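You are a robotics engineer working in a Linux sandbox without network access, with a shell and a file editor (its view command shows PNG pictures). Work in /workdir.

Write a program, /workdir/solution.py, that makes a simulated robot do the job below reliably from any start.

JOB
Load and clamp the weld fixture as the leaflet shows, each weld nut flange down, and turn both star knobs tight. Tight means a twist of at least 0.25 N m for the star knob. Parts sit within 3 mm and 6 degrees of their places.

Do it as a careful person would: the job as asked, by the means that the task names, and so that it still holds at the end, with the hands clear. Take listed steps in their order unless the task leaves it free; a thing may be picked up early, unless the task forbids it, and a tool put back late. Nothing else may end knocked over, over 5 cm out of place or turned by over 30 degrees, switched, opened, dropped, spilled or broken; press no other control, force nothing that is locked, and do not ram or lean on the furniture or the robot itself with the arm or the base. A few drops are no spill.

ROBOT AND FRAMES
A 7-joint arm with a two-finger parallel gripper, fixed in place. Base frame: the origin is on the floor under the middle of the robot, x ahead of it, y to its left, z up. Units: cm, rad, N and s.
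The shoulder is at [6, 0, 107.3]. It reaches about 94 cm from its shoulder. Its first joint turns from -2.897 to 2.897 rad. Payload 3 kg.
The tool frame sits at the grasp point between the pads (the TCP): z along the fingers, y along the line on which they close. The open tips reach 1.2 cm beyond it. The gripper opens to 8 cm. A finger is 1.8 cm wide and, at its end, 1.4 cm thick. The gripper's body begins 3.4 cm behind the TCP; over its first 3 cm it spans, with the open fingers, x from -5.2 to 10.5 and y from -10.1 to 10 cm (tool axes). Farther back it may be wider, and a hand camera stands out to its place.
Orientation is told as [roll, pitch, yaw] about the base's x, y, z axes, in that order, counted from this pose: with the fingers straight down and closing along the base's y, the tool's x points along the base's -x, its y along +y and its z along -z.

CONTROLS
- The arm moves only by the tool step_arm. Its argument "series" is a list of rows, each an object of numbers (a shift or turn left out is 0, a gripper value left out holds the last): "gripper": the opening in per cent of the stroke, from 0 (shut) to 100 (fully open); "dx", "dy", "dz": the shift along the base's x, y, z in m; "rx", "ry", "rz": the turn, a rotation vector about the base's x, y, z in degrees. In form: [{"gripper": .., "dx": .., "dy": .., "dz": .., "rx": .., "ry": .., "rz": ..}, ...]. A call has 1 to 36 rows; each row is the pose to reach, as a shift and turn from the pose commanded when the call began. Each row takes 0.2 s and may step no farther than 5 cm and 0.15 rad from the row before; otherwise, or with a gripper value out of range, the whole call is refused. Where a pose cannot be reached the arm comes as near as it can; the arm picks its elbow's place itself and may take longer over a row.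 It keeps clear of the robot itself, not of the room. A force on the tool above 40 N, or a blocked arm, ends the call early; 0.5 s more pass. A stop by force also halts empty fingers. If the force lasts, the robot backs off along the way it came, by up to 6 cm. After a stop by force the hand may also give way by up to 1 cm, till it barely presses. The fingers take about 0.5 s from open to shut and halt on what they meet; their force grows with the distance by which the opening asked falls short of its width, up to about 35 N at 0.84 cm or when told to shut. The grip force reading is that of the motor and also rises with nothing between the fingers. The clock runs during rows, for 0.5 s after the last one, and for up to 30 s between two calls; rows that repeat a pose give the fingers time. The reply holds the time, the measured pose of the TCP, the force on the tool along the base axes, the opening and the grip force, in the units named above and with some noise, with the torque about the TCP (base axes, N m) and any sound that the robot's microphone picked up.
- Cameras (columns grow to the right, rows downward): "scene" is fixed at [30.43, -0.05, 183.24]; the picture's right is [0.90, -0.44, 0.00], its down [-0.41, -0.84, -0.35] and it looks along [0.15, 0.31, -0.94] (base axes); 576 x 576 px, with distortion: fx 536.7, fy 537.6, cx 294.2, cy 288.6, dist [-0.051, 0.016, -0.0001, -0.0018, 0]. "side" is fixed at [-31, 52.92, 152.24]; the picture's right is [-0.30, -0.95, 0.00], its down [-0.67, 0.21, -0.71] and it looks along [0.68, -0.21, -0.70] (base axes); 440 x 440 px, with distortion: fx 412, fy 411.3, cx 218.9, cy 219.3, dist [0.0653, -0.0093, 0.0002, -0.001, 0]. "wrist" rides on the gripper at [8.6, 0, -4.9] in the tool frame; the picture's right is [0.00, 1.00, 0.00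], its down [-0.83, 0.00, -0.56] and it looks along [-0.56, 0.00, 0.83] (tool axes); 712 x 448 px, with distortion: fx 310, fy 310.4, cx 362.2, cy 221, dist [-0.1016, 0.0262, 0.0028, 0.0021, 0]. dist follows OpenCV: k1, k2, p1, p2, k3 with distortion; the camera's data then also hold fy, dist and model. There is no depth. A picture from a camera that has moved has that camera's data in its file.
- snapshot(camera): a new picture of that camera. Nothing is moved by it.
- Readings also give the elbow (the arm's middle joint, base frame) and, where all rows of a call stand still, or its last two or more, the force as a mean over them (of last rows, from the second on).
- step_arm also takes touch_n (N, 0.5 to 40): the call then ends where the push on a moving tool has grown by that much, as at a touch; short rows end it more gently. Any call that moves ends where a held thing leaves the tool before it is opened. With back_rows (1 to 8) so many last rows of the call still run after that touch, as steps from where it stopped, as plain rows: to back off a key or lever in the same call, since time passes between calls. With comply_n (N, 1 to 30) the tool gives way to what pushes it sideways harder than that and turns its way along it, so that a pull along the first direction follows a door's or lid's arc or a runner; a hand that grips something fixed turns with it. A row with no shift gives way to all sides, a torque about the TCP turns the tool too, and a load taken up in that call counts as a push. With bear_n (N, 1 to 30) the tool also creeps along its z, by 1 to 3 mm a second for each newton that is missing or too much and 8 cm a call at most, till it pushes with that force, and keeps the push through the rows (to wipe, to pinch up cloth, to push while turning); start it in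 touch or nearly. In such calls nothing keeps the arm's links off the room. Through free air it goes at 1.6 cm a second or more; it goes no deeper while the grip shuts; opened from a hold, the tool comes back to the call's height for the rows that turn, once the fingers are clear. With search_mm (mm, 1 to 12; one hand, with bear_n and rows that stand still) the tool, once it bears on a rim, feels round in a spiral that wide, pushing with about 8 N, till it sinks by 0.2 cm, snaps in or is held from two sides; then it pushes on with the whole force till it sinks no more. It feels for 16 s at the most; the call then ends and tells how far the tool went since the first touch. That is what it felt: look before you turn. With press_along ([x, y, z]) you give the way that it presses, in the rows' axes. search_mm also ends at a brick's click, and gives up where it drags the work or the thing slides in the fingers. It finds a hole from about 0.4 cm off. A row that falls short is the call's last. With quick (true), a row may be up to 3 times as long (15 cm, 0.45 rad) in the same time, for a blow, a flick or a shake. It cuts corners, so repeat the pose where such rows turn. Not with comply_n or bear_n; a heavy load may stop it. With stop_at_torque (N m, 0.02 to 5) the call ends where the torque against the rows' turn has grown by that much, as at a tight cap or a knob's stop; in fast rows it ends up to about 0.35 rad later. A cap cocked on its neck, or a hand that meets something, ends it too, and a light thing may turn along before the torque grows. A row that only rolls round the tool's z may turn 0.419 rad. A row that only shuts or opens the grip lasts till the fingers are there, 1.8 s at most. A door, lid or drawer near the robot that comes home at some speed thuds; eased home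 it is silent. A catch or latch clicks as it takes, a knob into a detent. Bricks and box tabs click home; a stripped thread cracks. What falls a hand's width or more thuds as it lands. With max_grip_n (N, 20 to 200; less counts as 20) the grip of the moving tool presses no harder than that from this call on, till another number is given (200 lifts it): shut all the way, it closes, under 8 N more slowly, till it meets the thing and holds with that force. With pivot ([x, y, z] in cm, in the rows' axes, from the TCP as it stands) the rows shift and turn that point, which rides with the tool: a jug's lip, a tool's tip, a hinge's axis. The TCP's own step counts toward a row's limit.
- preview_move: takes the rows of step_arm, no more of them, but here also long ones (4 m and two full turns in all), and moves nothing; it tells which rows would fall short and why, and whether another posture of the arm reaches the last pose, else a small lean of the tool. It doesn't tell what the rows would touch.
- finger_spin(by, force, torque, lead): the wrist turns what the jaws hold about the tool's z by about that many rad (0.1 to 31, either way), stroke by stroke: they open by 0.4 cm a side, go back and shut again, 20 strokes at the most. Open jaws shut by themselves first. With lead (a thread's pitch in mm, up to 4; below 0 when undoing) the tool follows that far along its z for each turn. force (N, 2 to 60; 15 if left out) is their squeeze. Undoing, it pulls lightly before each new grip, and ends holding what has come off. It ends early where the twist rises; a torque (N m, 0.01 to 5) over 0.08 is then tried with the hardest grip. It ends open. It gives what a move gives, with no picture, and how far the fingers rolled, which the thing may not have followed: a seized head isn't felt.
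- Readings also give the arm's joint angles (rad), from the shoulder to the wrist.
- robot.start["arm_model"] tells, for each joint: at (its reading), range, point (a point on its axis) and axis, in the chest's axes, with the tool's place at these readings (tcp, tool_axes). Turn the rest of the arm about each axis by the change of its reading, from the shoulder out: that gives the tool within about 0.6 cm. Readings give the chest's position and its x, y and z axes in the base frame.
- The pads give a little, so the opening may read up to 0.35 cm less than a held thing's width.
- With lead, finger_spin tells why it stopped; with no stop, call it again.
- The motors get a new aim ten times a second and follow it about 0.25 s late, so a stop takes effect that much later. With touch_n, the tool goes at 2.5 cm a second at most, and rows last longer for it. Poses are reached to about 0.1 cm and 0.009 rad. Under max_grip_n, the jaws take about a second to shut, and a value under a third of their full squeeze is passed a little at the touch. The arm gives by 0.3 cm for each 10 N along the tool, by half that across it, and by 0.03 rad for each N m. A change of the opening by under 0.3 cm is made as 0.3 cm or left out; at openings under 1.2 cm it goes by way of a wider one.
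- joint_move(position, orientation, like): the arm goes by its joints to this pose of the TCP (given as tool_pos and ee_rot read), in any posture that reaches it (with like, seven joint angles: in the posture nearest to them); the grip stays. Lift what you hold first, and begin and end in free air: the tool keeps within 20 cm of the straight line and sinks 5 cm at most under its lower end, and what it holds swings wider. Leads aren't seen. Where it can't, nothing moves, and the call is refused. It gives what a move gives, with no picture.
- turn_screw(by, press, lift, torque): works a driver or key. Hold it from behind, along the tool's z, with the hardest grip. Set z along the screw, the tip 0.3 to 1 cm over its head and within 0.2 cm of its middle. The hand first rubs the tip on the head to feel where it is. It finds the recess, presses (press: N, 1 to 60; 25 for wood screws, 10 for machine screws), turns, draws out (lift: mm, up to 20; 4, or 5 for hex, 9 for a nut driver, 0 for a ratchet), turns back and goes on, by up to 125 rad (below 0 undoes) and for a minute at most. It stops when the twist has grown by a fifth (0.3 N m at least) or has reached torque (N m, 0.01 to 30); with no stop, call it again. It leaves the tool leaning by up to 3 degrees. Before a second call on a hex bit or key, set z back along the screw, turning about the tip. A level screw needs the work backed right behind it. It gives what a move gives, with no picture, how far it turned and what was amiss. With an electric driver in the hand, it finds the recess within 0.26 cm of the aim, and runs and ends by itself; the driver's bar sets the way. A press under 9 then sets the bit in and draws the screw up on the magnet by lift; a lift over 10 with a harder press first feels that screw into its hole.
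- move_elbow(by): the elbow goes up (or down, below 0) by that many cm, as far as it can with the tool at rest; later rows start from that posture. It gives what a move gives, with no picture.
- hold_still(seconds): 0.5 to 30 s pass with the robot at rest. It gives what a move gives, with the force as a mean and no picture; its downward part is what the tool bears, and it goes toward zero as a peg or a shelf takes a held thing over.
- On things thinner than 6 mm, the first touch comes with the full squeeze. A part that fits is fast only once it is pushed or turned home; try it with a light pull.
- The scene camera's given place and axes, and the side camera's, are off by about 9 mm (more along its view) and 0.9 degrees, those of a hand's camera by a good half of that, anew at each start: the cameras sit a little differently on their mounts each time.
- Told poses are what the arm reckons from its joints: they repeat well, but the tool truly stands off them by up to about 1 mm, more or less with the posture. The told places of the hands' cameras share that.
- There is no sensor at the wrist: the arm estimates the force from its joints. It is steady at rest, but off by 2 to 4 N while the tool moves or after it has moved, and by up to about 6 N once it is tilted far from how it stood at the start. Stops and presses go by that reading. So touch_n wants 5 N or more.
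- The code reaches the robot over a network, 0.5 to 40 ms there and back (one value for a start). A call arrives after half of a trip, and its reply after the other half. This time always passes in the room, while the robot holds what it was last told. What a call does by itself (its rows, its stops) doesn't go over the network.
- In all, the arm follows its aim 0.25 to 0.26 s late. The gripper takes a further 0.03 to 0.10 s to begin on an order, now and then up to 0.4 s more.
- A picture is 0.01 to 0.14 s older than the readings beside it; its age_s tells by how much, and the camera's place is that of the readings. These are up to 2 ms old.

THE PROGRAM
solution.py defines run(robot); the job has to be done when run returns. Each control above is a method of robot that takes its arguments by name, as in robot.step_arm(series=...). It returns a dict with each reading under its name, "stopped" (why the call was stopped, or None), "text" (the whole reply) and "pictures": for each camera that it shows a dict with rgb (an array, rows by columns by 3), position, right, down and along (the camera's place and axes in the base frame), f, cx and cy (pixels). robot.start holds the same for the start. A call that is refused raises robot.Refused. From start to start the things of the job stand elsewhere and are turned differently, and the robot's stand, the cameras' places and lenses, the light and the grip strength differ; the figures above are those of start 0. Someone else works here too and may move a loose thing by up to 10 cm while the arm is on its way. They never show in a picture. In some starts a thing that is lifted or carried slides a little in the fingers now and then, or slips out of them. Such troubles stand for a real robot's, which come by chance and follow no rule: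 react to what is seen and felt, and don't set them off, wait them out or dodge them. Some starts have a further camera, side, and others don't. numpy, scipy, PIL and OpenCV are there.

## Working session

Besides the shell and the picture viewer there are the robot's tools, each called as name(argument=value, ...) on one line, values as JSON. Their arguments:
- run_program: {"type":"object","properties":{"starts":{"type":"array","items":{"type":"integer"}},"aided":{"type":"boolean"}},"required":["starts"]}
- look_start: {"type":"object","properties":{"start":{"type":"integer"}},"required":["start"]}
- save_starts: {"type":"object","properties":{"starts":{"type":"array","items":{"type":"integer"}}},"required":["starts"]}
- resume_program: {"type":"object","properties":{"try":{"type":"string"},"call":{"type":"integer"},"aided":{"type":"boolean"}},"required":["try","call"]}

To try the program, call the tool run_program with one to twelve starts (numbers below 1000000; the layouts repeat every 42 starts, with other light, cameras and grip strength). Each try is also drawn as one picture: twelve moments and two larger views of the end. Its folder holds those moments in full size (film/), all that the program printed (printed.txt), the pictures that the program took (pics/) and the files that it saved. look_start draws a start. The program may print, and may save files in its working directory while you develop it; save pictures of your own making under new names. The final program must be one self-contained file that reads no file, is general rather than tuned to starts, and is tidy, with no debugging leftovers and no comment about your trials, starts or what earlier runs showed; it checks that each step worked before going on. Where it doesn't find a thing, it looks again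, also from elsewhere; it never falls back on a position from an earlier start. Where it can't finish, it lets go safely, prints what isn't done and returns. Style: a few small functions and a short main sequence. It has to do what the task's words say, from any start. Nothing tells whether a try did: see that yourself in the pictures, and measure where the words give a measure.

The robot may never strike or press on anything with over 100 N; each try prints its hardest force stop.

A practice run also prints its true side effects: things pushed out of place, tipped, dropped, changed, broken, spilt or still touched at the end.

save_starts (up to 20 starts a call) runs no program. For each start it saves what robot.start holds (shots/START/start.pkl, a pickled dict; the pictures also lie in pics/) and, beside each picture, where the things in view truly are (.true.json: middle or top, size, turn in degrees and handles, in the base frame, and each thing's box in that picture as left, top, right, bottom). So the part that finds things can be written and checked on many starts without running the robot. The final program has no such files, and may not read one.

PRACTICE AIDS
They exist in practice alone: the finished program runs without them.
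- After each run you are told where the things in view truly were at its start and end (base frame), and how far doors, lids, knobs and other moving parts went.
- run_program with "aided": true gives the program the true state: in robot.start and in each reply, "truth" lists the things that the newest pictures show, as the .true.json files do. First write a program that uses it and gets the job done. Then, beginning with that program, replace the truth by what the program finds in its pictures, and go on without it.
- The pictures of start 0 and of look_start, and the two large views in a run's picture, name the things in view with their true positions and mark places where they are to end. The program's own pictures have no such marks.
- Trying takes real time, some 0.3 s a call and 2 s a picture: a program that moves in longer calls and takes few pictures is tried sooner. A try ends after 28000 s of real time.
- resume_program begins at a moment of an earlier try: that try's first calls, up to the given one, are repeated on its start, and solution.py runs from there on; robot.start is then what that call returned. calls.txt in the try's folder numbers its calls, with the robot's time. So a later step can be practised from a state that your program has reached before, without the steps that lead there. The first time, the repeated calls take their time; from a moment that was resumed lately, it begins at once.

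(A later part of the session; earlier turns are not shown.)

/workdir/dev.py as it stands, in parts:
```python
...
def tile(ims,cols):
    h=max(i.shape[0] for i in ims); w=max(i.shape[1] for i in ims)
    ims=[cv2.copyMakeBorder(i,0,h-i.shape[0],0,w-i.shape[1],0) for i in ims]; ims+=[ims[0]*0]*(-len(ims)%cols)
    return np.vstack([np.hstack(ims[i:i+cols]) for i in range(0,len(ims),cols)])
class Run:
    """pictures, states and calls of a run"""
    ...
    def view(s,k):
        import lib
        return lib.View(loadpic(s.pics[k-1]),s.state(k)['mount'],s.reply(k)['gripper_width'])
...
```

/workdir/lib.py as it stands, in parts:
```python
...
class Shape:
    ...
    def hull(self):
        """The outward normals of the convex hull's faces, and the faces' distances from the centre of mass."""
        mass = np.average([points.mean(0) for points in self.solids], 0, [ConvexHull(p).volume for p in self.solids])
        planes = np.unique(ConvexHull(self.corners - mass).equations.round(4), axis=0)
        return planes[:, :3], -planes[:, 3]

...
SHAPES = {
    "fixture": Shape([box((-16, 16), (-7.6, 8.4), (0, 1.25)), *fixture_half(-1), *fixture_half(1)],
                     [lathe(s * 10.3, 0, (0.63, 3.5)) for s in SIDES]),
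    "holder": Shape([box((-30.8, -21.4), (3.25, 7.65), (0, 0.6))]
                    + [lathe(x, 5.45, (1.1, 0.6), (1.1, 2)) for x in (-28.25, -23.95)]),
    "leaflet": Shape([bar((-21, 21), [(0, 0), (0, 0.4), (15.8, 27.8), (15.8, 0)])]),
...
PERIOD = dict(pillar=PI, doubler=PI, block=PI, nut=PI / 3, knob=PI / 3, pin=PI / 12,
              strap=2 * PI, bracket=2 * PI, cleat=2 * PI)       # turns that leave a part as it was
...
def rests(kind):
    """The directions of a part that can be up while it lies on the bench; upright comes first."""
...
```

```bash
cd /workdir; cat src/30_arm.py src/35_plan.py
```

```text
# ---------------------------------------------------------------- the arm

DOWN = pose(turn=(0, PI, 0))        # fingers straight down, closing along y


def bearing(point):
    return np.arctan2(point[1] - SHOULDER[1], point[0] - SHOULDER[0])


def wrist_turn(T):
    """A tool pose's yaw against its bearing, in the range that the last joint covers."""
    M = T @ DOWN
    return (np.arctan2(M[1, 0] - M[0, 1], M[0, 0] + M[1, 1]) - bearing(T[:3, 3]) + 0.75 * PI) % (2 * PI) - 0.75 * PI


def stretch(T):
    """The least distance from the shoulder to the wrist with the tool at T."""
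    x, y, z = (SHOULDER - T[:3, 3]) @ T[:3, :3]
    return np.hypot(np.hypot(x, y) - 8.8, z + 20.7)


def between(A, B, step):
    """Tool poses from A to B in a straight line, turning the way that the wrist allows."""
    ends = []
    for T in (A, B):
        yaw = wrist_turn(T) + bearing(T[:3, 3])
        ends.append(np.r_[T[:3, 3], turn_of(T @ DOWN @ spin(-yaw)), yaw])
    change = ends[1] - ends[0]
    n = int(max(norm(change[:3]) / step, norm(change[3:]) / 0.13)) + 1
    return [pose(x[:3], x[3:6]) @ spin(x[6]) @ DOWN for x in np.linspace(*ends, n + 1)[1:]]


def facing(target, distance, yaw, lean):
    """The tool pose from which the hand camera looks at a point; lean tips the fingers away from the camera."""
    T = pose(target) @ spin(yaw) @ pose(turn=(0, -lean, 0)) @ DOWN
    return T @ pose(-apply(LENS, (0, 0, distance)))


class Arm:
    """pose is where the tool is; aim is where it has been told to be, which the rows count from."""

    def __init__(self, robot):
        self.robot, self.mount = robot, np.eye(4)
        self.note(robot.start)
        self.aim = self.pose

    def note(self, reply):
        self.reply, self.opening = reply, reply["gripper_width"]
        self.pose = pose(reply["tool_pos"], Rotation.from_euler("xyz", reply["ee_rot"]).as_rotvec()) @ DOWN

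    def send(self, path, opening=None, **options):
        """One call through the poses; tells whether the tool got to the last one unstopped."""
        steps = [np.r_[(T - self.aim)[:3, 3] / 100, np.degrees(turn_of(T @ inv(self.aim)))] for T in path]
        rows = [dict(zip(("dx", "dy", "dz", "rx", "ry", "rz"), step.tolist())) for step in steps]
        if opening is not None:
            rows[0]["gripper"] = float(np.clip(opening / 8 * 100, 0, 100))
        self.note(self.robot.step_arm(series=rows, **options))
        done = not self.reply["stopped"] and apart(path[-1], self.pose, 5 * np.eye(3)) < 0.7
        self.aim = path[-1] if done and "bear_n" not in options else self.pose
        return done

    def move(self, *goals, opening=None, step=4.0, **options):
        """Go through the poses in straight lines; tells whether the tool got to the last one unstopped."""
        path = [T for A, B in zip((self.aim, *goals), goals) if not np.allclose(A, B) for T in between(A, B, step)]
        while path:
            turns = np.cumsum([norm(turn_of(B @ inv(A))) for A, B in zip([self.aim] + path, path[:36])])
            n = np.sum(turns < 2.9)
            if not self.send(path[:n], opening, **options):
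                return False
            if not options:
                self.aim = between(self.aim, self.pose, norm((self.aim - self.pose)[:3, 3]) / 2.5 + 1e-9)[0]
                if abs(self.reply["joint angles"][2]) > 0.5:
                    self.note(self.robot.move_elbow(by=20))
                    log('elbow', self.reply["joint angles"], (self.pose - self.aim)[:3, 3])
            path = path[n:]
        return True

    def grip(self, opening, force=200):
        self.send([self.aim], opening, max_grip_n=force)

    def look(self):
        return View(self.robot.snapshot(camera="wrist")["pictures"]["wrist"], self.mount, self.opening)


# ---------------------------------------------------------------- planning

# Where a part is held: the angle about its axis at which the jaws close (degrees), its width there, the TCP.
GRIPS = {
    "pin": [(a, 1.16, (0, 0, 3.5)) for a in range(0, 180, 15)],
    "block": [(90, 2.96, (0, 0, 2.7)), (0, 3.94, (0, 0, 2.7))],
    "pillar": [(90, 3.56, (0, 0, 1.75))],
    "doubler": [(90, 4.16, (0, 0, 1.7)), (0, 6, (0, 0, 1.5))],
    "nut": [(a, 1.72, (0, 0, 1.5)) for a in (30, 90, 150)],
    "bracket": [(90, 4.16, (0, 0, 1.5)), (0, 3.4, (0, 0, 1.5))],
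    "cleat": [(0, 3.6, (0, -0.7, 1.5)), (90, 3.35, (0, 0.08, 1.3))],
    "strap": [(0, 2, (0, y, 1.5)) for y in (-1.1, -0.3, -1.9)],
    "knob": [(a, 3.4, (0, 0, 2)) for a in (30, 90, 150)],
}
KNOB_CLEAR = 4.6                    # the opening at which the jaws pass a knob's lobes
REACH = 71.6                        # the most that the arm stretches from shoulder to wrist


@dataclass(eq=False)
class Grasp:
    tool: np.ndarray                # the tool's pose in the part's frame
    width: float
    opening: float                  # of the jaws as they come
    cost: float


class Space:
    """Tells how near the hand, and what it holds, come to the things."""

    def __init__(self, things):
        clouds = [apply(thing.pose, thing.shape.skin) for thing in things]
        self.clouds = [(cloud, cloud.min(0) - 2, cloud.max(0) + 2) for cloud in clouds]

    def gap(self, T, boxes):
        """The least distance of boxes that ride on T to any thing (2 cm at the most) or, tripled, to the bench."""
        middles, halves = boxes.mean(1), (boxes[:, 1] - boxes[:, 0]) / 2
        centres, spans = apply(T, middles), halves @ abs(T[:3, :3].T)
        least = min(2, 3 * ((centres - spans)[:, 2].min() - BENCH))
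        for cloud, low, high in self.clouds:
            near = np.all((centres + spans > low) & (centres - spans < high), axis=1)
            points = (cloud - T[:3, 3]) @ T[:3, :3] if near.any() else None
            for middle, half in zip(middles[near], halves[near]):
                least = min(least, np.sqrt((np.square((abs(points - middle) - half).clip(0)) @ np.ones(3)).min()))
        return least

    def room(self, path, opening, held=None):
        """The least gap along the tool poses; below zero where one is out of reach."""
        if any(stretch(T) > REACH for T in path):
            return -1
        least, hand = 2, hand_boxes(opening)
        for T in reversed(path):
            least = min(least, self.gap(T, hand), self.gap(T @ held.pose, held.shape.bounds) if held else 2)
            if least <= 0:
                break
        return least


def above(T, height):
    """Poses from so much higher straight down to T."""
    return [rise(h) @ T for h in np.linspace(height, 0, int(height) + 1)]


def lean_of(T):
    return np.arccos(np.clip(-T[2, 2], -1, 1))


def level_grips(thing):
    """The tool poses, fingers down, and the widths for those of a part's grips whose jaws close about level."""
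    for (angle, width, point), side in itertools.product(GRIPS[thing.kind], SIDES):
        y = thing.pose[:3, :3] @ [side * np.cos(np.radians(angle)), side * np.sin(np.radians(angle)), 0]
        if abs(y[2]) < 0.2:
            x, T = np.cross(y, [0, 0, -1]) / np.hypot(*y[:2]), pose(apply(thing.pose, point))
            T[:3, :3] = np.c_[x, y, np.cross(x, y)]
            yield T, width


def off_bench(T, opening):
    """The tool pose, raised if its fingertips would touch the bench."""
    tips = apply(T, box((-0.92, 0.92), (-opening / 2 - 1.4, opening / 2 + 1.4), [1.2]))
    return rise(max(0, BENCH + 0.2 - tips[:, 2].min())) @ T


def square_grasps(thing):
    """Grasps with the pads flat on the part, so that its pose in the hand is known."""
    for (T, width), lean, play in itertools.product(level_grips(thing), np.arange(-8, 9) / 10, (1.2, 0.6)):
        tool = off_bench(T @ pose(turn=(0, lean, 0)), width + play)
        cost = lean_of(tool) + (1.2 - play) / 2 + 0.3 * norm((apply(thing.pose, thing.shape.middle) - T[:3, 3])[:2])
        yield Grasp(inv(thing.pose) @ tool, width, width + play, cost)


def rough_grasps(thing):
    """Grasps that are turned, tilted or shallow: good enough to take a part out of a tight or far spot."""
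    grips, skin = list(level_grips(thing)), apply(thing.pose, thing.shape.skin)
    spread = [0.14, 0.55, 0.45, min(0.3 * thing.shape.radius, 0.8), 0.5]
    for k, x in enumerate(np.random.default_rng(0).normal(size=(14000 if grips else 0, 5)) * spread):
        T, width = grips[k % len(grips)]
        T = off_bench(T @ pose((x[3], 0, -x[4]), (0, 0, x[2])) @ pose(turn=(x[0], x[1], 0)), width + 0.6)
        p = (skin - T[:3, 3]) @ T[:3, :3]
        swept, firm = (p[(abs(p[:, 0]) < w) & (p[:, 2] < z), 1] for w, z in ((1.05, 1.3), (0.7, 0.85)))
        if len(firm) and 0.93 * width < np.ptp(firm) and np.ptp(swept) < 7.2:
            T = T @ pose((0, (swept.min() + swept.max()) / 2, 0))
            cost = abs(x) @ [4, 0.6, 0.4 if PERIOD[thing.kind] < 2 else 1.5, 0.4, 0.5]
            yield Grasp(inv(thing.pose) @ T, np.ptp(firm), np.ptp(swept) + 0.7, cost)


def usable(T):
    return stretch(T) < REACH and -1.9 < wrist_turn(T) < 3.5


def best_pick(thing, options, space):
    """Of (cost, grasp, target) options, the grasp and target that do best once tight gaps count as a cost."""
    best, rooms = (9, None, None), {}
    for cost, grasp, target in sorted(options, key=lambda option: option[0]):
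        if cost > best[0]:
            break
        if grasp not in rooms:
            rooms[grasp] = space.room(above(thing.pose @ grasp.tool, 5), grasp.opening)
        cost += 3 * max(0.6 - rooms[grasp], 0)
        if rooms[grasp] > 0.1 and cost < best[0]:
            room = 2 if target is None else space.room(above(target @ grasp.tool, 5), grasp.width + 0.3)
            if room > 0.03 and cost + max(0.5 - room, 0) < best[0]:
                best = cost + max(0.5 - room, 0), grasp, target
    return best[1:]


def plan_load(thing, goal, space, now):
    """A grasp that takes a part from where it lies to its goal, and the goal as turned to suit it."""
    options = []
    targets = [goal @ spin(a) for a in np.arange(0, 2 * PI - 0.01, max(PERIOD[thing.kind], PI / 6))]
    for grasp in square_grasps(thing):
        pick = thing.pose @ grasp.tool
        if lean_of(goal @ grasp.tool) < (0.55 if thing.kind == "pin" else 0.06) and usable(pick):
            for target in targets:
                put = target @ grasp.tool
                turns = np.abs(np.diff([wrist_turn(T) for T in (now, pick, put)])).sum()
                if usable(put):
                    options.append((grasp.cost + 3 * lean_of(put) + 0.03 * turns, grasp, target))
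    return best_pick(thing, options, space)


def plan_fetch(thing, space):
    """Any grasp that gets a part out of where it lies."""
    grasps = [*square_grasps(thing), *rough_grasps(thing)]
    return best_pick(thing, [(g.cost, g, None) for g in grasps if usable(thing.pose @ g.tool)], space)[0]


def plan_rest(held, rest, spots, space, goal):
    """The nearest of the spots where the held part, turned like rest, has room and can be loaded from."""
    options = [(norm(spot - rest[:3, 3]) + 4 * abs(turn), spot, turn) for spot in spots for turn in np.arange(-3, 4) / 2]
    for _, spot, turn in sorted(options, key=lambda option: option[0]):
        T = spin(turn) @ pose(turn=turn_of(rest))
        T[:3, 3] = *spot[:2], BENCH - apply(T, held.shape.corners)[:, 2].min()
        tool = off_bench(T @ inv(held.pose), 8)
        if usable(tool) and space.gap(rise(1) @ T, held.shape.bounds) > 1.5 and space.room(above(tool, 5), 8) > 0.5:
            near = [Thing(held.kind, T @ spin(a)) for a in (0, -0.3, 0.3)]
            if T[2, 2] < 0.8 or all(plan_load(thing, goal, space, tool)[0] for thing in near):
                return tool
    return None


def plan_strokes(held, goal, space):
    """How to set the held knob on its stud so that the hand has room for strokes, and how long those are (rad)."""
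    def worth(option):
        path = [option[0] @ spin(-a) @ inv(held.pose) for a in np.linspace(0, option[1], 13)]
        if not all(map(usable, path)) or wrist_turn(path[0]) < wrist_turn(path[-1]):
            return -9
        return min(space.room(path, KNOB_CLEAR), 0.2) + 0.04 * option[1] - 0.005 * abs(wrist_turn(path[6]) - 0.8)

    return max(((goal @ spin(k * PI / 12), n * PI / 3) for k in range(24) for n in (1, 2)), key=worth)


def plan_route(start, goal, space, opening, held):
    """Poses that lead from start to goal, as low and as straight as the things allow."""
    need = min(0.9, 0.9 * space.room([start, goal], opening, held))
    ways = itertools.product((0, 1.5, 3, 5, 8, 12, 18, 26), (0, 8, 18), (0, 8, 18))
    for lift, *pulls in sorted(ways, key=lambda way: 3 * way[0] + sum(way[1:])):
        level = max(start[2, 3], goal[2, 3]) + lift
        up, over = (rise(level - T[2, 3]) @ T for T in (start, goal))
        inward = [pose((*(SHOULDER - T[:3, 3])[:2] / norm((SHOULDER - T[:3, 3])[:2]) * pull, 0)) @ T
                  for T, pull in zip((up, over), pulls)]
        route = [up, *inward, over, goal]
        if space.room([T for A, B in zip([start] + route, route) for T in between(A, B, 2)], opening, held) >= need:
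            return route
    return None
```

```bash
cd /workdir; cat src/40_job.py src/90_dev.py; cat dev.py rep.py
```

```text
# ---------------------------------------------------------------- the job

# The leaflet's steps: the part, its seats in the fixture's frame, and how far over a seat it meets its guide.
STEPS = [("pin", [(-10.3, 0, 1.78), (10.3, 0, 1.78)], 1.7),
         ("block", [(0, 0, 1.33)], 2.6),
         ("pillar", [(0, 0, 2.25)], 2.9),
         ("doubler", [(-5.8, 0, 3.03), (5.8, 0, 3.03)], 1.55),
         ("nut", [(x, 0, 4.38) for x in (-7.3, -4.3, 4.3, 7.3)], 1.4),
         ("bracket", [(0, 0, 3.03)], 1.15),
         ("cleat", [(-5.8, -4, 2.43), (5.8, -4, 2.43)], 1.25),
         ("strap", [(-12.8, 4.2, 4.13), (12.8, 4.2, 4.13)], 2.35),
         ("knob", [(-12.8, 4.2, 5.33), (12.8, 4.2, 5.33)], 1.15)]
PITCH, TWIST = 0.125, 0.6           # of the studs' thread (cm); to which the knobs are turned (N m)
FREE = (1, 1, 1, 0.04, 0.04, 0.04)


class Setback(Exception):
    """Something didn't go as it should."""


def need(ok, otherwise):
    if not ok:
        raise Setback(otherwise)


class Station:
    """The arm and what is known of the bench."""

    def __init__(self, robot):
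        self.arm, self.things, self.held, self.top, self.scene = Arm(robot), [], None, None, None

    @property
    def fixture(self):
        return self.things[0]

    def others(self, thing):
        return [other for other in self.things if other is not thing]

    def missing(self):
        kinds = [kind for kind, seats, _ in STEPS for _ in seats]
        for thing in self.things[3:] + [self.held] * bool(self.held):
            kinds.remove(thing.kind)
        return kinds

    def travel(self, goal, opening=None):
        route = plan_route(self.arm.pose, goal, Space(self.things), max(opening or 0, self.arm.opening), self.held)
        need(route, "there is no free way")
        need(self.arm.move(*route, opening=opening), "the arm was stopped on its way")

    def look_at(self, point, distance, yaw, lean):
        """A picture of a point, from as near to the asked viewpoint as reach and room allow."""
        T, space = facing(point, distance, yaw, lean), Space(self.things)
        for _ in range(40):
            if stretch(T) < REACH - 1.5 and space.room([T], 8) > 1.5:
                break
            T = pose((*(SHOULDER - T[:3, 3])[:2] / 70, 0)) @ T
        self.travel(T, 8)
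        return self.arm.look()


def sight_fixture(view, starts):
    shape = SHAPES["fixture"]
    return max((fit([view], shape, slide(view, shape, T, 2.5)[1], FREE) for T in starts),
               key=lambda f: f[1], default=(None, 0))


def first_sight(arm):
    """A picture from high over the fixture, and the fixture's pose in it."""
    spots = [T[:3, 3] for picture in arm.robot.start["pictures"].values() for T in plate_poses(View(picture))[:1]]
    spots += [(SHOULDER[0] + 58 * np.cos(a), 58 * np.sin(a), BENCH) for a in (0, 0.7, -0.7)]
    arm.move(rise(max(0, 108 - arm.pose[2, 3])) @ arm.pose, opening=8)
    for spot in spots:
        arm.move(facing(spot, 46, bearing(spot), -0.15))
        view = arm.look()
        T, score = sight_fixture(view, plate_poses(view))
        if score > 0.5:
            return view, inv(view.camera) @ T
    raise Setback("the fixture is not to be seen")


def survey(station):
    """Look over the bench, work out how the camera sits, and find the fixture, the leaflet and the parts."""
    arm, sightings = station.arm, [first_sight(station.arm)]
    views = [sightings[0][0]]

    def update(leaflet_views):
        arm.mount, F = calibrate(sightings)
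        for view in views:
            view.camera = view.told @ arm.mount
        station.things[:2] = Thing("fixture", F, False), Thing("holder", F, False)
        if leaflet_views:
            station.things[2:] = [find_leaflet(leaflet_views, station.fixture)]

    update(views)
    for x, y, distance, turn, lean in ((0, 0, 27, -PI / 2, -0.1), (0, 0, 27, PI / 2, -0.1), (0, -2, 27, PI, -0.35),
                                       (0, -10, 32, 0, -0.25), (-36, -8, 32, 0, -0.25), (-33, 14, 32, 0, -0.25),
                                       (0, 12, 32, 0, -0.25), (31, 14, 32, 0, -0.25), (35, -8, 32, 0, -0.25)):
        F = station.fixture.pose
        views.append(station.look_at(apply(F, (x, y, 0)), distance, turn_of(F)[2] + PI / 2 + turn, lean))
        T, score = sight_fixture(views[-1], [F])
        if score > 0.5:
            sightings.append((views[-1], inv(views[-1].camera) @ T))
            update(None)
    update(views)
    station.top = bench_top(views, station.things)
    station.things += find_parts(views, station.things, station.missing(), station.top)
    log('mount', arm.mount[:3, 3], np.degrees(turn_of(arm.mount)), 'F', station.fixture.pose[:3, 3], len(sightings), 'missing', station.missing())


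def review(station, point):
    """Look at the bench round a point anew: forget the parts that are gone, and find the missing ones."""
    views = [station.look_at(point, 26, bearing(point) + a, -0.2) for a in (-0.9, 0.3, 1.5)]
    for thing in [thing for thing in station.things if thing.loose and norm((thing.middle - point)[:2]) < 16]:
        showing = [view for view in views if view.shows([thing.middle])[0]]
        if showing and likeness(showing, thing, station.others(thing)) < 0.4:
            log('gone', thing.kind)
            station.things.remove(thing)
    area = station.top & (norm((apply(station.fixture.pose, GRID) - point)[:, :2], axis=1) < 22)
    station.things += find_parts(views, station.things, station.missing(), area, tumbled=True)
    log('review', point, 'missing', station.missing())


def find(station, kind):
    """The loose parts of a kind; if none is known, the whole bench is searched again."""
    spots = [(x, y, 0) for y in (-6, 14) for x in (0, -22, 22, -40, 40)]
    for spot in [None] + spots:
        if spot:
            review(station, apply(station.fixture.pose, spot))
        parts = [thing for thing in station.things if thing.kind == kind and thing.loose]
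        if parts:
            return parts
    raise Lost(f"a {kind} is not to be found")


class Lost(Exception):
    pass


def pick(station, thing, grasp):
    """Take a part, after a last look at it from close by."""
    arm, others, station.scene = station.arm, station.others(thing), thing.middle
    station.travel(rise(5) @ thing.pose @ grasp.tool, grasp.opening)
    view = arm.look()
    slack = (1, 1, 0.05, 0.005, 0.005, 0.002 if thing.kind == "pin" else 0.2)
    seen, score = fit([view], thing.shape, slide(view, thing.shape, thing.pose, 0.6, others)[1], slack, others)
    log('refit', (seen - thing.pose)[:3, 3], np.degrees(turn_of(inv(thing.pose) @ seen)), score, 'lean', lean_of(thing.pose @ grasp.tool))
    need(score > 0.42, f"the {thing.kind} is not where it was")
    thing.pose, T = seen, seen @ grasp.tool
    need(arm.move(rise(4) @ T, T, step=0.5, touch_n=10), f"the way down to the {thing.kind} is blocked")
    x, _, z = (inv(arm.pose) @ T)[:3, 3]
    arm.grip(0)
    log('grip', arm.opening, grasp.width, arm.reply['gripper_force'])
    need(abs(arm.opening - grasp.width) < 0.25 * grasp.width, f"the grip missed the {thing.kind}")
    station.things.remove(thing)
    station.held = Thing(thing.kind, pose((x, 0, z)) @ inv(grasp.tool))
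    need(arm.move(rise(5) @ arm.pose), f"the {thing.kind} didn't come up")


def let_go(station, T, loose=True):
    """Open the jaws round the part, which then lies at T, and draw the hand up."""
    arm, thing = station.arm, Thing(station.held.kind, T, loose)
    arm.grip(arm.opening + 0.7)
    station.things.append(thing)
    station.held, station.scene = None, thing.middle
    arm.move(rise(5) @ arm.pose)
    return thing


def set_down(station, rest, goal):
    """Put the held part on a free spot of the bench, turned like rest."""
    arm, held = station.arm, station.held
    inner = cv2.erode(station.top.reshape(GRID_SIZE).astype(np.uint8), np.ones((15, 15)))[::3, ::3] > 0
    spots = apply(station.fixture.pose, GRID.reshape(*GRID_SIZE, 3)[::3, ::3][inner])
    T = plan_rest(held, rest, spots[norm(spots - SHOULDER, axis=1) > 50], Space(station.things), goal)
    need(T is not None, "there is no free spot on the bench")
    station.travel(rise(3) @ T)
    arm.move(rise(-0.15) @ T, step=0.3, touch_n=6)
    log('set down', (inv(station.fixture.pose) @ T)[:3, 3], (arm.pose - T)[:3, 3], arm.reply['stopped'])
    thing = let_go(station, T @ held.pose)
    station.things.remove(thing)
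    review(station, thing.middle)


def in_hand(view, held):
    """The pose of the held part in the tool's frame: as it was gripped, unless it has clearly slid."""
    def fitted(H, slack):
        T, score = fit([view], held.shape, view.tool @ H, slack, axes=view.tool, blurs=(5, 3, 2, 1.5, 1.5))
        return inv(view.tool) @ T, score

    H, score = fitted(held.pose, (0.02, 0.1, 0.02, 0.002, 0.002, 0.002))
    slid = max((fitted(pose((x, 0, z), (0, tip, 0)) @ held.pose, (0.1, 0.05, 0.1, 0.003, 0.05, 0.003))
                for x in (0, -0.4, 0.4) for z in (0, 0.4, 0.8) for tip in (0, -0.2, 0.2)), key=lambda f: f[1])
    log('inhand', (H - held.pose)[:3, 3], score, (slid[0] - held.pose)[:3, 3], np.degrees(turn_of(slid[0] @ inv(held.pose)))[1], slid[1], apply(held.pose, held.shape.middle))
    if slid[1] > score + 0.17:
        H, score = slid
    need(score > 0.4, f"the {held.kind} sits oddly in the hand")
    return H


def insert(station, target, entry):
    """Lower the held part over its guides, feeling for them where it lands on one."""
    arm, held, F = station.arm, station.held, station.fixture.pose
    high = 0.92 if held.kind == "knob" else 0.27
    hover = rise(max(BENCH + 8.2 - target[2, 3], entry + 1.3))
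    station.travel(hover @ target @ inv(held.pose))
    for _ in range(3):
        view = arm.look()
        held.pose = in_hand(view, held)
        others = station.things[1:] + [Thing(held.kind, view.tool @ held.pose)]
        seen = fit([view], station.fixture.shape, F, (0.3, 0.3, 0.02, 0.002, 0.002, 0.005), others, blurs=(4, 3, 2, 1.5, 1.5))[0]
        T = seen @ inv(F) @ target @ inv(held.pose)
        log('fixture', arm.pose[:3, :3].T @ (seen @ inv(F) @ target - target)[:3, 3], 'room', Space(station.things).room(above(T, 3), arm.opening))
        need(Space(station.things).room(above(T, 3), arm.opening) > 0, f"the {held.kind} has slid too far")
        arm.move(hover @ T, rise(-0.6) @ T, step=0.25, touch_n=7)
        log('insert', (inv(F) @ arm.pose - inv(F) @ T)[:3, 3], arm.opening, (arm.reply['stopped'] or '')[:70])
        for _ in range(3):
            level = arm.pose[2, 3]
            if level > T[2, 3] + high and arm.opening > 0.5:
                arm.send([arm.aim] * 3, bear_n=10, search_mm=4)
                log('search', (inv(F) @ arm.pose - inv(F) @ T)[:3, 3], arm.opening, arm.reply['t'], (arm.reply['stopped'] or '')[:60])
            if arm.pose[2, 3] > level - 0.2:
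                break
        need(arm.opening > 0.5, f"the {held.kind} slipped out")
        if (arm.pose - T)[2, 3] < high:
            return
        arm.move(hover @ T)
    raise Setback(f"the {held.kind} won't go down")


def tighten(station, target, stroke):
    """Screw the held knob down, stroke by stroke, till it has twice stood the twist; gives its pose."""
    arm, grip, stops = station.arm, inv(station.held.pose), 0
    T = pose((arm.pose @ station.held.pose)[:3, 3], turn_of(target))
    lead = PITCH * stroke / (2 * PI)
    for k in range(int(12 * 2 * PI / stroke)):
        free = arm.send([rise(-lead * s) @ T @ spin(-stroke * s) @ grip for s in np.linspace(0, 1, 18)[1:]], stop_at_torque=TWIST)
        turned = -turn_of(inv(T) @ arm.pose @ inv(grip))[2]
        if k == 0 or not free: log('stroke', k, turned, (arm.pose @ inv(grip) - target)[:3, 3], arm.reply['wrist_force'], arm.reply['ft_torque'], arm.opening, (arm.reply['stopped'] or '')[:60])
        stops = 0 if free else stops + 1
        if stops == 2:
            return pose(target[:3, 3], turn_of(T @ spin(-turned)))
        T = rise(-min(lead, (T - target)[2, 3])) @ T @ spin((PI / 6 - turned) % (PI / 3) - PI / 6)
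        arm.grip(KNOB_CLEAR)
        arm.move(T @ grip)
        arm.grip(0, 30)
        need(abs(arm.opening - 3.4) < 0.4, "the knob came off its stud")
    raise Setback("the knob doesn't get tight")


def check_seat(station, thing):
    """Make sure that the part sits as it should, if need be with a second look."""
    views, others = [station.arm.look()], station.others(thing)
    for turn in (0.8, -0.8, None):
        starts = [thing.pose @ spin(a) for a in ((0, -0.35, 0.35) if PERIOD[thing.kind] < 2 else (0,))]
        T, score = max((fit(views, thing.shape, T, (0.2, 0.2, 0.05, 0.03, 0.03, 0.1), others) for T in starts), key=lambda f: f[1])
        log('check', (inv(thing.pose) @ T)[:3, 3], np.degrees(turn_of(inv(thing.pose) @ T)), score)
        if score > 0.5 and norm((T - thing.pose)[:3, 3]) < 0.27 and norm(turn_of(inv(thing.pose) @ T)[:2 if PERIOD[thing.kind] < 2 else 3]) < 0.09:
            return
        if turn:
            views.append(station.look_at(thing.middle, 20, bearing(thing.middle) + turn, -0.2))
    station.things.remove(thing)
    raise Setback(f"the {thing.kind} doesn't sit in its place")


def fetch(station, parts, goal):
    """Move one of the parts to where it can be gripped for loading."""
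    for thing in parts:
        grasp = plan_fetch(thing, Space(station.others(thing)))
        if grasp:
            log('fetch', thing.kind, (inv(station.fixture.pose) @ thing.pose)[:3, 3], thing.pose[2, 2], grasp.cost)
            pick(station, thing, grasp)
            return set_down(station, thing.pose, goal)
    raise Setback(f"the {parts[0].kind} is out of the hand's reach")


def try_loading(station, kind, goal, entry):
    """Bring a part to its seat, or else one step nearer to it; tells whether it is seated."""
    parts = sorted(find(station, kind), key=lambda thing: norm(thing.middle - goal[:3, 3]))
    for thing in parts:
        grasp, target = plan_load(thing, goal, Space(station.others(thing)), station.arm.pose)
        if grasp:
            break
    else:
        return fetch(station, parts, goal)
    pick(station, thing, grasp)
    if kind == "knob":
        target, stroke = plan_strokes(station.held, goal, Space(station.things))
    insert(station, target, entry)
    if kind == "knob":
        target = tighten(station, target, stroke)
    check_seat(station, let_go(station, target, loose=False))
    return True


def recover(station, goal):
    """After a setback: put down what is still held, and see how things lie."""
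    arm = station.arm
    if station.held:
        arm.grip(0)
        station.scene = arm.pose[:3, 3] * (1, 1, 0) + (0, 0, BENCH)
        if arm.opening < 0.5:
            station.held = None
    arm.move(rise(max(0, BENCH + 11 - arm.pose[2, 3])) @ arm.pose)
    if station.held:
        set_down(station, np.eye(4), goal)
    else:
        review(station, station.scene)


def load(station, kind, seat, entry):
    goal, upset = station.fixture.pose @ pose(seat), False
    for _ in range(8):
        try:
            if upset:
                recover(station, goal)
            upset = False
            if try_loading(station, kind, goal, entry):
                return
        except Setback as setback:
            print(f"{kind}: {setback}")
            log('SETBACK', setback, station.arm.reply['t'], (inv(station.fixture.pose) @ station.arm.pose)[:3, 3], station.arm.opening, station.arm.reply['stopped'])
            upset = True
    raise Lost(f"a {kind} could not be loaded")


def run(robot):
    station = Station(robot)
    try:
        survey(station)
        for kind, seats, entry in STEPS:
            for seat in seats:
                goal = station.fixture.pose @ pose(seat)
                if any(t.kind == kind and not t.loose and norm((t.pose - goal)[:3, 3]) < 0.5 for t in station.things):
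                    continue
                mark(station, kind, seat)
                load(station, kind, seat, entry)
        print("done")
    except (Lost, Setback) as trouble:
        print("Not done:", trouble)
    station.arm.move(rise(12) @ station.arm.pose)


import pickle
def _f(x):
    if isinstance(x, (float, np.floating)): return f'{x:.2f}'
    if isinstance(x, np.ndarray) or (isinstance(x, (list, tuple)) and x and isinstance(x[0], (int, float, np.floating))): return '[' + ' '.join(f'{v:.2f}' for v in np.ravel(x)) + ']'
    return str(x)
_N = [0, 0]
def log(*a):
    open('log.txt', 'a').write(f'{_N[0]}/{_N[1]} ' + ' '.join(map(_f, a)) + '\n')
def mark(station, *a):
    log('=====', *a, 't', station.arm.reply['t'], 'q', station.arm.reply.get('joint angles'))
    pickle.dump(dict(mount=station.arm.mount, top=np.packbits(station.top), things=[(t.kind, t.pose, t.loose) for t in station.things]), open(f'state_{_N[0]}.pkl', 'wb'))
class Spy:
    def __init__(s, r): s.r, s.start, s.calls = r, r.start, []
    def __getattr__(s, name):
        def f(**k):
            o = getattr(s.r, name)(**k); _N[0] += 1; _N[1] += name == 'snapshot'
            s.calls.append((_N[0], name, k, {a: b for a, b in o.items() if a != 'pictures'}))
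            return o
        return f
_run = run
def run(robot):
    spy = Spy(robot)
    try: _run(spy)
    finally: pickle.dump(spy.calls, open('calls.pkl', 'wb'))
import json,cv2,numpy as np,pickle,glob,os
def loadpic(path):
    p=json.load(open(path[:-4]+'.json')); p['rgb']=cv2.imread(path)[...,::-1]; return p
def draw(view,items,z=2,roi=None):
    x0,y0,x1,y1=roi or (0,0,view.rgb.shape[1],view.rgb.shape[0])
    im=cv2.resize(view.rgb[y0:y1,x0:x1].astype(np.uint8),None,fx=z,fy=z,interpolation=cv2.INTER_CUBIC)[...,::-1].copy()
    for shape,T,*txt in items:
        P=view.edges(shape,T)[0]
        if not len(P): continue
        uv=(view.project(P)-[x0,y0]+.5)*z-.5
        for q in uv: cv2.circle(im,(int(round(q[0])),int(round(q[1]))),int(z>2),(255,0,255),-1)
        if txt: cv2.putText(im,txt[0],(int(uv[:,0].min()),int(uv[:,1].min())-3),0,.5,(0,255,255))
    return im
def tile(ims,cols):
    h=max(i.shape[0] for i in ims); w=max(i.shape[1] for i in ims)
    ims=[cv2.copyMakeBorder(i,0,h-i.shape[0],0,w-i.shape[1],0) for i in ims]; ims+=[ims[0]*0]*(-len(ims)%cols)
    return np.vstack([np.hstack(ims[i:i+cols]) for i in range(0,len(ims),cols)])
class Run:
    """pictures, states and calls of a run"""
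    def __init__(s,name):
        s.d=glob.glob(f'runs/{name}')[0]; s.calls=pickle.load(open(s.d+'/calls.pkl','rb'))
        s.pics=[f for f in sorted(glob.glob(s.d+'/pics/*_wrist.png'),key=lambda f:int(os.path.basename(f).split('_')[0])) if '/000_' not in f]
        s.snaps=[i for i,c in enumerate(s.calls) if c[1]=='snapshot']; s.pics=s.pics[-len(s.snaps):]
        s.states={int(f.split('_')[-1][:-4]):f for f in glob.glob(s.d+'/state_*.pkl')}
        s.log=open(s.d+'/log.txt').read().splitlines()
    def state(s,k):
        import lib
        n=s.calls[s.snaps[k-1]][0]; S=pickle.load(open(s.states[max([a for a in s.states if a<n] or [min(s.states)])],'rb'))
        S['things']=[lib.Thing(*t) for t in S['things']]; S['top']=np.unpackbits(S['top']).astype(bool); return S
    def reply(s,k):
        return [c[3] for c in s.calls[:s.snaps[k-1]] if 'gripper_width' in c[3]][-1]
    def truth(s,k):
        return [c[3]['truth'] for c in s.calls[:s.snaps[k-1]+1] if 'truth' in c[3]][-1]
    def view(s,k):
        import lib
        return lib.View(loadpic(s.pics[k-1]),s.state(k)['mount'],s.reply(k)['gripper_width'])
def crop(v,items,point,z=4,w=70,h=60):
    u=v.project([point])[0].astype(int); u=np.clip(u,[w,h],[712-w,448-h]); return draw(v,items,z,(u[0]-w,u[1]-h,u[0]+w,u[1]+h))
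"""rep.py RUN... : the unusual lines of the logs, with the truth at setbacks"""
import sys,glob,re,pickle,numpy as np
NAME=dict(pin='pilot pin',block='backing block',pillar='hinge pillar',doubler='hinge doubler',nut='weld nut',bracket='door stay bracket',cleat='angle cleat',strap='clamp strap',knob='star knob')
num=lambda s:[float(x) for x in re.findall(r'-?\d+\.\d+',s)]
for r in sys.argv[1:] if __name__=="__main__" else []:
  for d in sorted(glob.glob(f'runs/{r}_*')):
    L=open(d+'/log.txt').read().splitlines(); print('##',d,L[-1].split()[0]); head=None; n=dict(search=0,insert=0); began=False
    try: calls={c[0]:c for c in pickle.load(open(d+'/calls.pkl','rb'))}
    except Exception: calls={}
    for l in L:
        if ' ' not in l or not re.match(r'\d+/\d+ ',l): continue
        k=l.split()[1]; v=num(l); show=False
        if k=='=====': head=' '.join(l.split()[:6]); kind=l.split()[2]; began=True; continue
        if k in n: n[k]+=1
        if k in('SETBACK','fetch','gone','flip','note'): show=True
        if k=='mount': show='missing []' not in l
        if k=='seed': show=began and v[3]<0.62
        if k=='review': show='missing []' not in l
        if k=='refit': show=v[6]<0.55 or np.hypot(*v[:2])>0.3
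        if k=='inhand':
            show=v[8]>v[3]+0.12 or v[3]<0.5
            c=[calls[i][3] for i in range(int(l.split('/')[0]),0,-1) if i in calls and 'tool_pos' in calls[i][3]][:1]
            tr=calls.get(int(l.split('/')[0]),[0,0,0,{}])[3].get('truth') or (c and c[0].get('truth'))
            if tr:
                from scipy.spatial.transform import Rotation as Ro
                M=Ro.from_euler('xyz',c[0]['ee_rot']).as_matrix()@np.diag([-1,1,-1]); ts=[(M.T@(np.array(t['centre'])-c[0]['tool_pos'])-v[9:12],t['tilt']) for t in tr if t['name']==NAME[kind]]
                e,tilt=min(ts,key=lambda e:np.linalg.norm(e[0])) if ts else (np.ones(3)*9,0)
                l=l.rsplit(' [',1)[0]+f' TRUE {e.round(2)} {tilt}'; show|=(3>np.linalg.norm(e)>0.27 or (tilt>3 and np.linalg.norm(e)<3))
        if k=='check': show=v[6]<0.55 or np.linalg.norm(v[:3])>0.22
        if k=='search': show=v[2]>(0.9 if kind=='knob' else 0.2)
        if k=='grip': show=abs(v[0]-v[1])>0.25
        if k=='stroke': show=l.split()[2] not in('0','17','18','19','20')
        if show:
            if head: print(head); head=None
            print('  ',l[:135])
            if k=='SETBACK':
                c=[calls[i] for i in range(int(l.split('/')[0]),0,-1) if i in calls and 'truth' in calls[i][3]][:1]
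                for t in c[0][3]['truth'] if c else []:
                    if t['name']==NAME[kind]: print('      truth',t['centre'],'tilt',t['tilt'],t['foot_top_z'])
    print('  ',n)
```

View /workdir/start0/pics/000_scene.png

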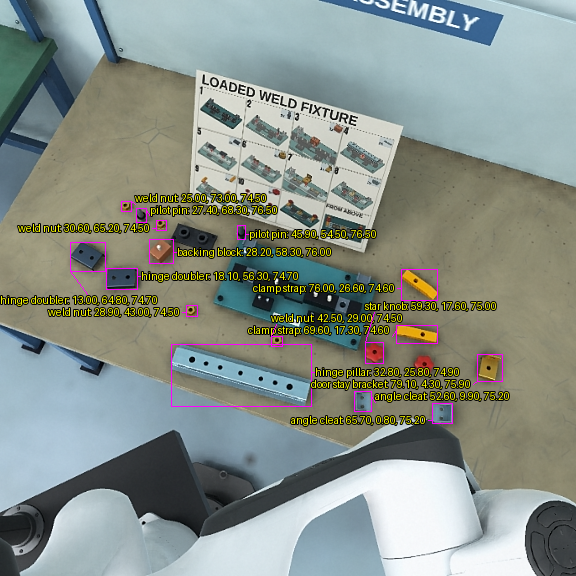

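```bash
cd /workdir; ls runs | tail -30; ls; nproc; cat tplan.py; ls runs/015_start7 runs/015_start7/film; tail -20 runs/015_start7/printed.txt | cut -c1-200
```

```text
008_start26
008_start3
008_start8
009_start10
009_start13
009_start14
009_start26
009_start3
009_start33
009_start36
009_start4
009_start7
009_start8
010_start0
011_start0
012_start0
013_start0
014_start1
014_start2
014_start3
014_start4
015_start10
015_start11
015_start12
015_start5
015_start6
015_start7
015_start8
015_start9
016_start1
a.txt
b.txt
build.sh
cal2.pkl
cam.py
col.py
collect.py
data.py
dev.py
devlib.py
dims.py
fitfix.py
fitparts.py
fix.pkl
fix2.pkl
layouts.pkl
layouts.py
lib.py
mont.py
pics
rep.py
runs
shots
solution.py
src
start0
t1.py
t2.py
tfind.py
tid.py
tin.py
tknob.py
tpin.py
tplan.py
tr.py
v
vis.py
2
import lib as S,numpy as np,pickle,time,sys
from lib import *
W=pickle.load(open('layouts.pkl','rb'))
PL=[('pin',-10.3,0,1.85),('pin',10.3,0,1.85),('block',0,0,1.25),('pillar',0,0,2.2),('doubler',-5.8,0,2.95),('doubler',5.8,0,2.95)]+[('nut',x,0,4.3) for x in (-7.3,-4.3,4.3,7.3)]+[('bracket',0,0,2.95),('cleat',-5.8,-4,2.4),('cleat',5.8,-4,2.4),('strap',-12.8,4.2,4.1),('strap',12.8,4.2,4.1),('knob',-12.8,4.2,5.3),('knob',12.8,4.2,5.3)]
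for s in map(int,sys.argv[1:]):
    w=W[s]; F=w['F']; things=[Thing('fixture',F,False),Thing('holder',F,False),Thing('leaflet',w['leaflet'],False)]+[Thing(k,T) for k,T in w['parts']]
    out=[]; t0=time.time()
    for k,*xyz in PL:
        c=[t for t in things if t.kind==k and t.loose]
        if not c: continue
        t=c[0]; goal=F@pose(xyz); sp=Space([o for o in things if o is not t])
        g,T=plan_load(t,goal,sp,pose((50,0,90))@DOWN)
        if g is None:
            far=norm(t.middle[:2]-SHOULDER[:2]); g=plan_fetch(t,sp)
            if g is None: out.append(f'{k[:3]}:{far:.0f} NONE{apply(inv(F),t.middle).round(1)}')
            else:
                r=sp.room(above(t.pose@g.tool,5),g.opening)
                out.append(f'{k[:3]}:{far:.0f}'+(f' c{g.cost:.1f} r{r:.2f}' if g.cost>1.2 or r<.25 else ''))
        t.pose=goal; t.loose=False
    print(s,f'{time.time()-t0:.0f}s',*out)
runs/015_start7:
calls.pkl
calls.txt
film
film.png
log.txt
pics
printed.txt
solution.py
state_119.pkl
state_143.pkl
state_169.pkl
state_23.pkl
state_48.pkl
state_59.pkl
state_70.pkl
state_81.pkl
state_92.pkl

runs/015_start7/film:
00_0s.png
01_28s.png
02_63s.png
03_91s.png
04_123s.png
05_154s.png
06_183s.png
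07_231s.png
08_294s.png
09_365s.png
10_435s.png
11_522s.png
pin: the pin didn't come up
nut: the nut didn't come up
nut: the nut is not where it was
Not done: a nut could not be loaded
```

```bash
cd /workdir; cat runs/01[45]_*/log.txt | awk '$2=="grip"{k=sprintf("%.2f",$4); n[k]++; d=$3-$4; if(!(k in lo)||d<lo[k])lo[k]=d; if(!(k in hi)||d>hi[k])hi[k]=d} END{for(k in n) if(n[k]>2) print k,n[k],lo[k],hi[k]}' | sort -n; grep -h SETBACK runs/01[45]_*/log.txt | cut -c1-150; python - <<'P'
from lib import *
for k in PERIOD: print(k, len(SHAPES[k].skin), len(SHAPES[k].hull[0]), [tuple(np.round(u,2).tolist()) for u in rests(k)])
P
```

```text
1.16 17 -0.04 -0.02
1.20 8 -0.08 -0.05
1.72 60 -1.72 0.38
2.00 20 -0.06 -0.01
2.96 16 0.01 0.04
3.35 16 -3.35 -0.06
3.40 25 -0.12 -0.07
3.56 12 0.02 0.05
3.60 24 -0.3 -0.01
4.16 40 -0.04 0.03
58/17 SETBACK the arm was stopped on its way 117.80 [-15.48 -5.70 10.81] 0.00 stopped in row 6: the held thing left the tool; the commanded pose is no
68/20 SETBACK the block won't go down 144.20 [0.04 -0.06 10.83] 2.97 None
224/60 SETBACK the cleat didn't come up 431.20 [23.27 -8.70 6.46] 0.00 stopped in row 2: the held thing left the tool; the commanded pose is now the m
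239/64 SETBACK the arm was stopped on its way 457.60 [12.34 -8.03 9.59] 0.00 stopped in row 4: the held thing left the tool; the commanded pose is now
404/87 SETBACK the arm was stopped on its way 840.80 [18.09 3.05 10.20] 0.00 stopped in row 9: the held thing left the tool; the commanded pose is now
116/32 SETBACK the grip missed the nut 238.20 [-37.41 -15.33 1.54] 0.00 None
84/24 SETBACK the block won't go down 166.90 [-0.04 0.07 10.78] 2.98 None
149/42 SETBACK the nut is not where it was 271.30 [-23.22 10.87 6.40] 2.90 None
78/23 SETBACK the arm was stopped on its way 152.90 [-41.79 -0.52 6.89] 0.00 stopped in row 1: the held thing left the tool; the commanded pose is now
104/29 SETBACK the way down to the nut is blocked 187.80 [-7.98 -9.37 2.64] 2.34 stopped in row 11: the force on the tool changed by as much as was as
177/48 SETBACK the grip missed the cleat 322.50 [1.56 11.58 1.56] 0.00 None
189/52 SETBACK the grip missed the cleat 351.50 [7.36 13.47 1.76] 0.21 None
200/56 SETBACK the grip missed the cleat 371.70 [8.83 12.88 1.61] 0.21 None
211/60 SETBACK the grip missed the cleat 391.90 [10.15 12.27 1.78] 0.21 None
222/64 SETBACK the grip missed the cleat 412.60 [11.56 11.73 1.66] 0.21 None
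233/68 SETBACK the grip missed the cleat 436.40 [12.93 11.25 1.80] 0.20 None
245/72 SETBACK there is no free spot on the bench 456.90 [17.35 10.13 6.87] 3.27 None
274/79 SETBACK the grip missed the cleat 540.30 [33.18 14.36 1.68] 0.21 None
285/83 SETBACK the grip missed the cleat 561.20 [34.73 14.26 1.87] 0.21 None
163/44 SETBACK the arm was stopped on its way 303.10 [8.98 -11.08 9.65] 0.00 stopped in row 21: the held thing left the tool; the commanded pose is no
175/48 SETBACK the grip missed the cleat 334.00 [0.01 14.73 1.44] 0.19 None
186/52 SETBACK the grip missed the cleat 355.60 [-1.66 14.90 1.46] 0.19 None
197/56 SETBACK the grip missed the cleat 376.40 [-3.26 15.08 1.45] 0.19 None
208/60 SETBACK the grip missed the cleat 397.00 [-4.75 15.49 1.50] 0.19 None
217/64 SETBACK the cleat is not where it was 413.60 [-6.16 15.70 6.57] 4.56 None
228/68 SETBACK the grip missed the cleat 434.00 [-15.99 14.58 1.60] 0.19 None
239/72 SETBACK the grip missed the cleat 454.40 [-17.64 14.68 1.48] 0.19 None
28/11 SETBACK the pin didn't come up 62.10 [-26.76 -8.26 8.63] 0.00 stopped in row 2: the held thing left the tool; the commanded pose is now the meas
124/37 SETBACK the nut didn't come up 233.20 [-32.93 2.58 6.52] 0.00 stopped in row 2: the held thing left the tool; the commanded pose is now the mea
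250/71 SETBACK the nut is not where it was 457.60 [-31.62 -2.33 6.45] 2.94 None
205/55 SETBACK the cleat didn't come up 379.40 [3.00 13.84 5.36] 0.20 stopped in row 2: the held thing left the tool; the commanded pose is now the me
pillar 2206 8 [(0.0, 0.0, 1.0), (1.0, -0.0, -0.0), (-0.0, -0.0, -1.0)]
doubler 841 8 [(0.0, 0.0, 1.0), (1.0, -0.0, -0.0), (0.0, 1.0, 0.0), (-0.0, -0.0, -1.0)]
block 929 22 [(0.0, 0.0, 1.0), (1.0, 0.0, 0.0), (0.63, 0.0, -0.77), (-0.0, 0.75, -0.66), (-0.0, 1.0, -0.0), (-0.0, 0.0, -1.0)]
nut 247 48 [(0.0, 0.0, 1.0), (0.98, 0.16, -0.12), (0.98, -0.16, -0.12), (0.83, 0.48, -0.27), (0.0, -0.0, -1.0)]
knob 871 88 [(0.0, 0.0, 1.0), (0.87, 0.5, -0.0), (0.62, 0.36, 0.7), (0.65, 0.1, 0.75), (-0.0, 0.0, -1.0)]
pin 410 82 [(0.0, 0.0, 1.0), (0.97, 0.15, -0.18), (0.0, -0.0, -1.0)]
strap 839 7 [(0.0, 0.0, 1.0), (1.0, 0.0, 0.0), (-0.0, -0.0, -1.0), (-0.0, -1.0, -0.0), (-1.0, -0.0, -0.0)]
bracket 637 12 [(0.0, 0.0, 1.0), (0.99, 0.0, -0.12), (-0.0, 0.54, -0.84), (0.0, -1.0, -0.0), (-0.99, 0.0, -0.12)]
cleat 672 7 [(0.0, 0.0, 1.0), (1.0, 0.0, 0.0), (-0.0, 1.0, -0.0), (-0.0, -0.57, -0.82), (-1.0, 0.0, 0.0)]
```

```bash
cd /workdir; python - <<'P'
from dev import *
r=Run('015_start6')
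cv2.imwrite('v/a.png',tile([r.view(k).rgb[...,::-1].astype(np.uint8) for k in (45,46,47)],2))
P
```

```text
(no output)
```

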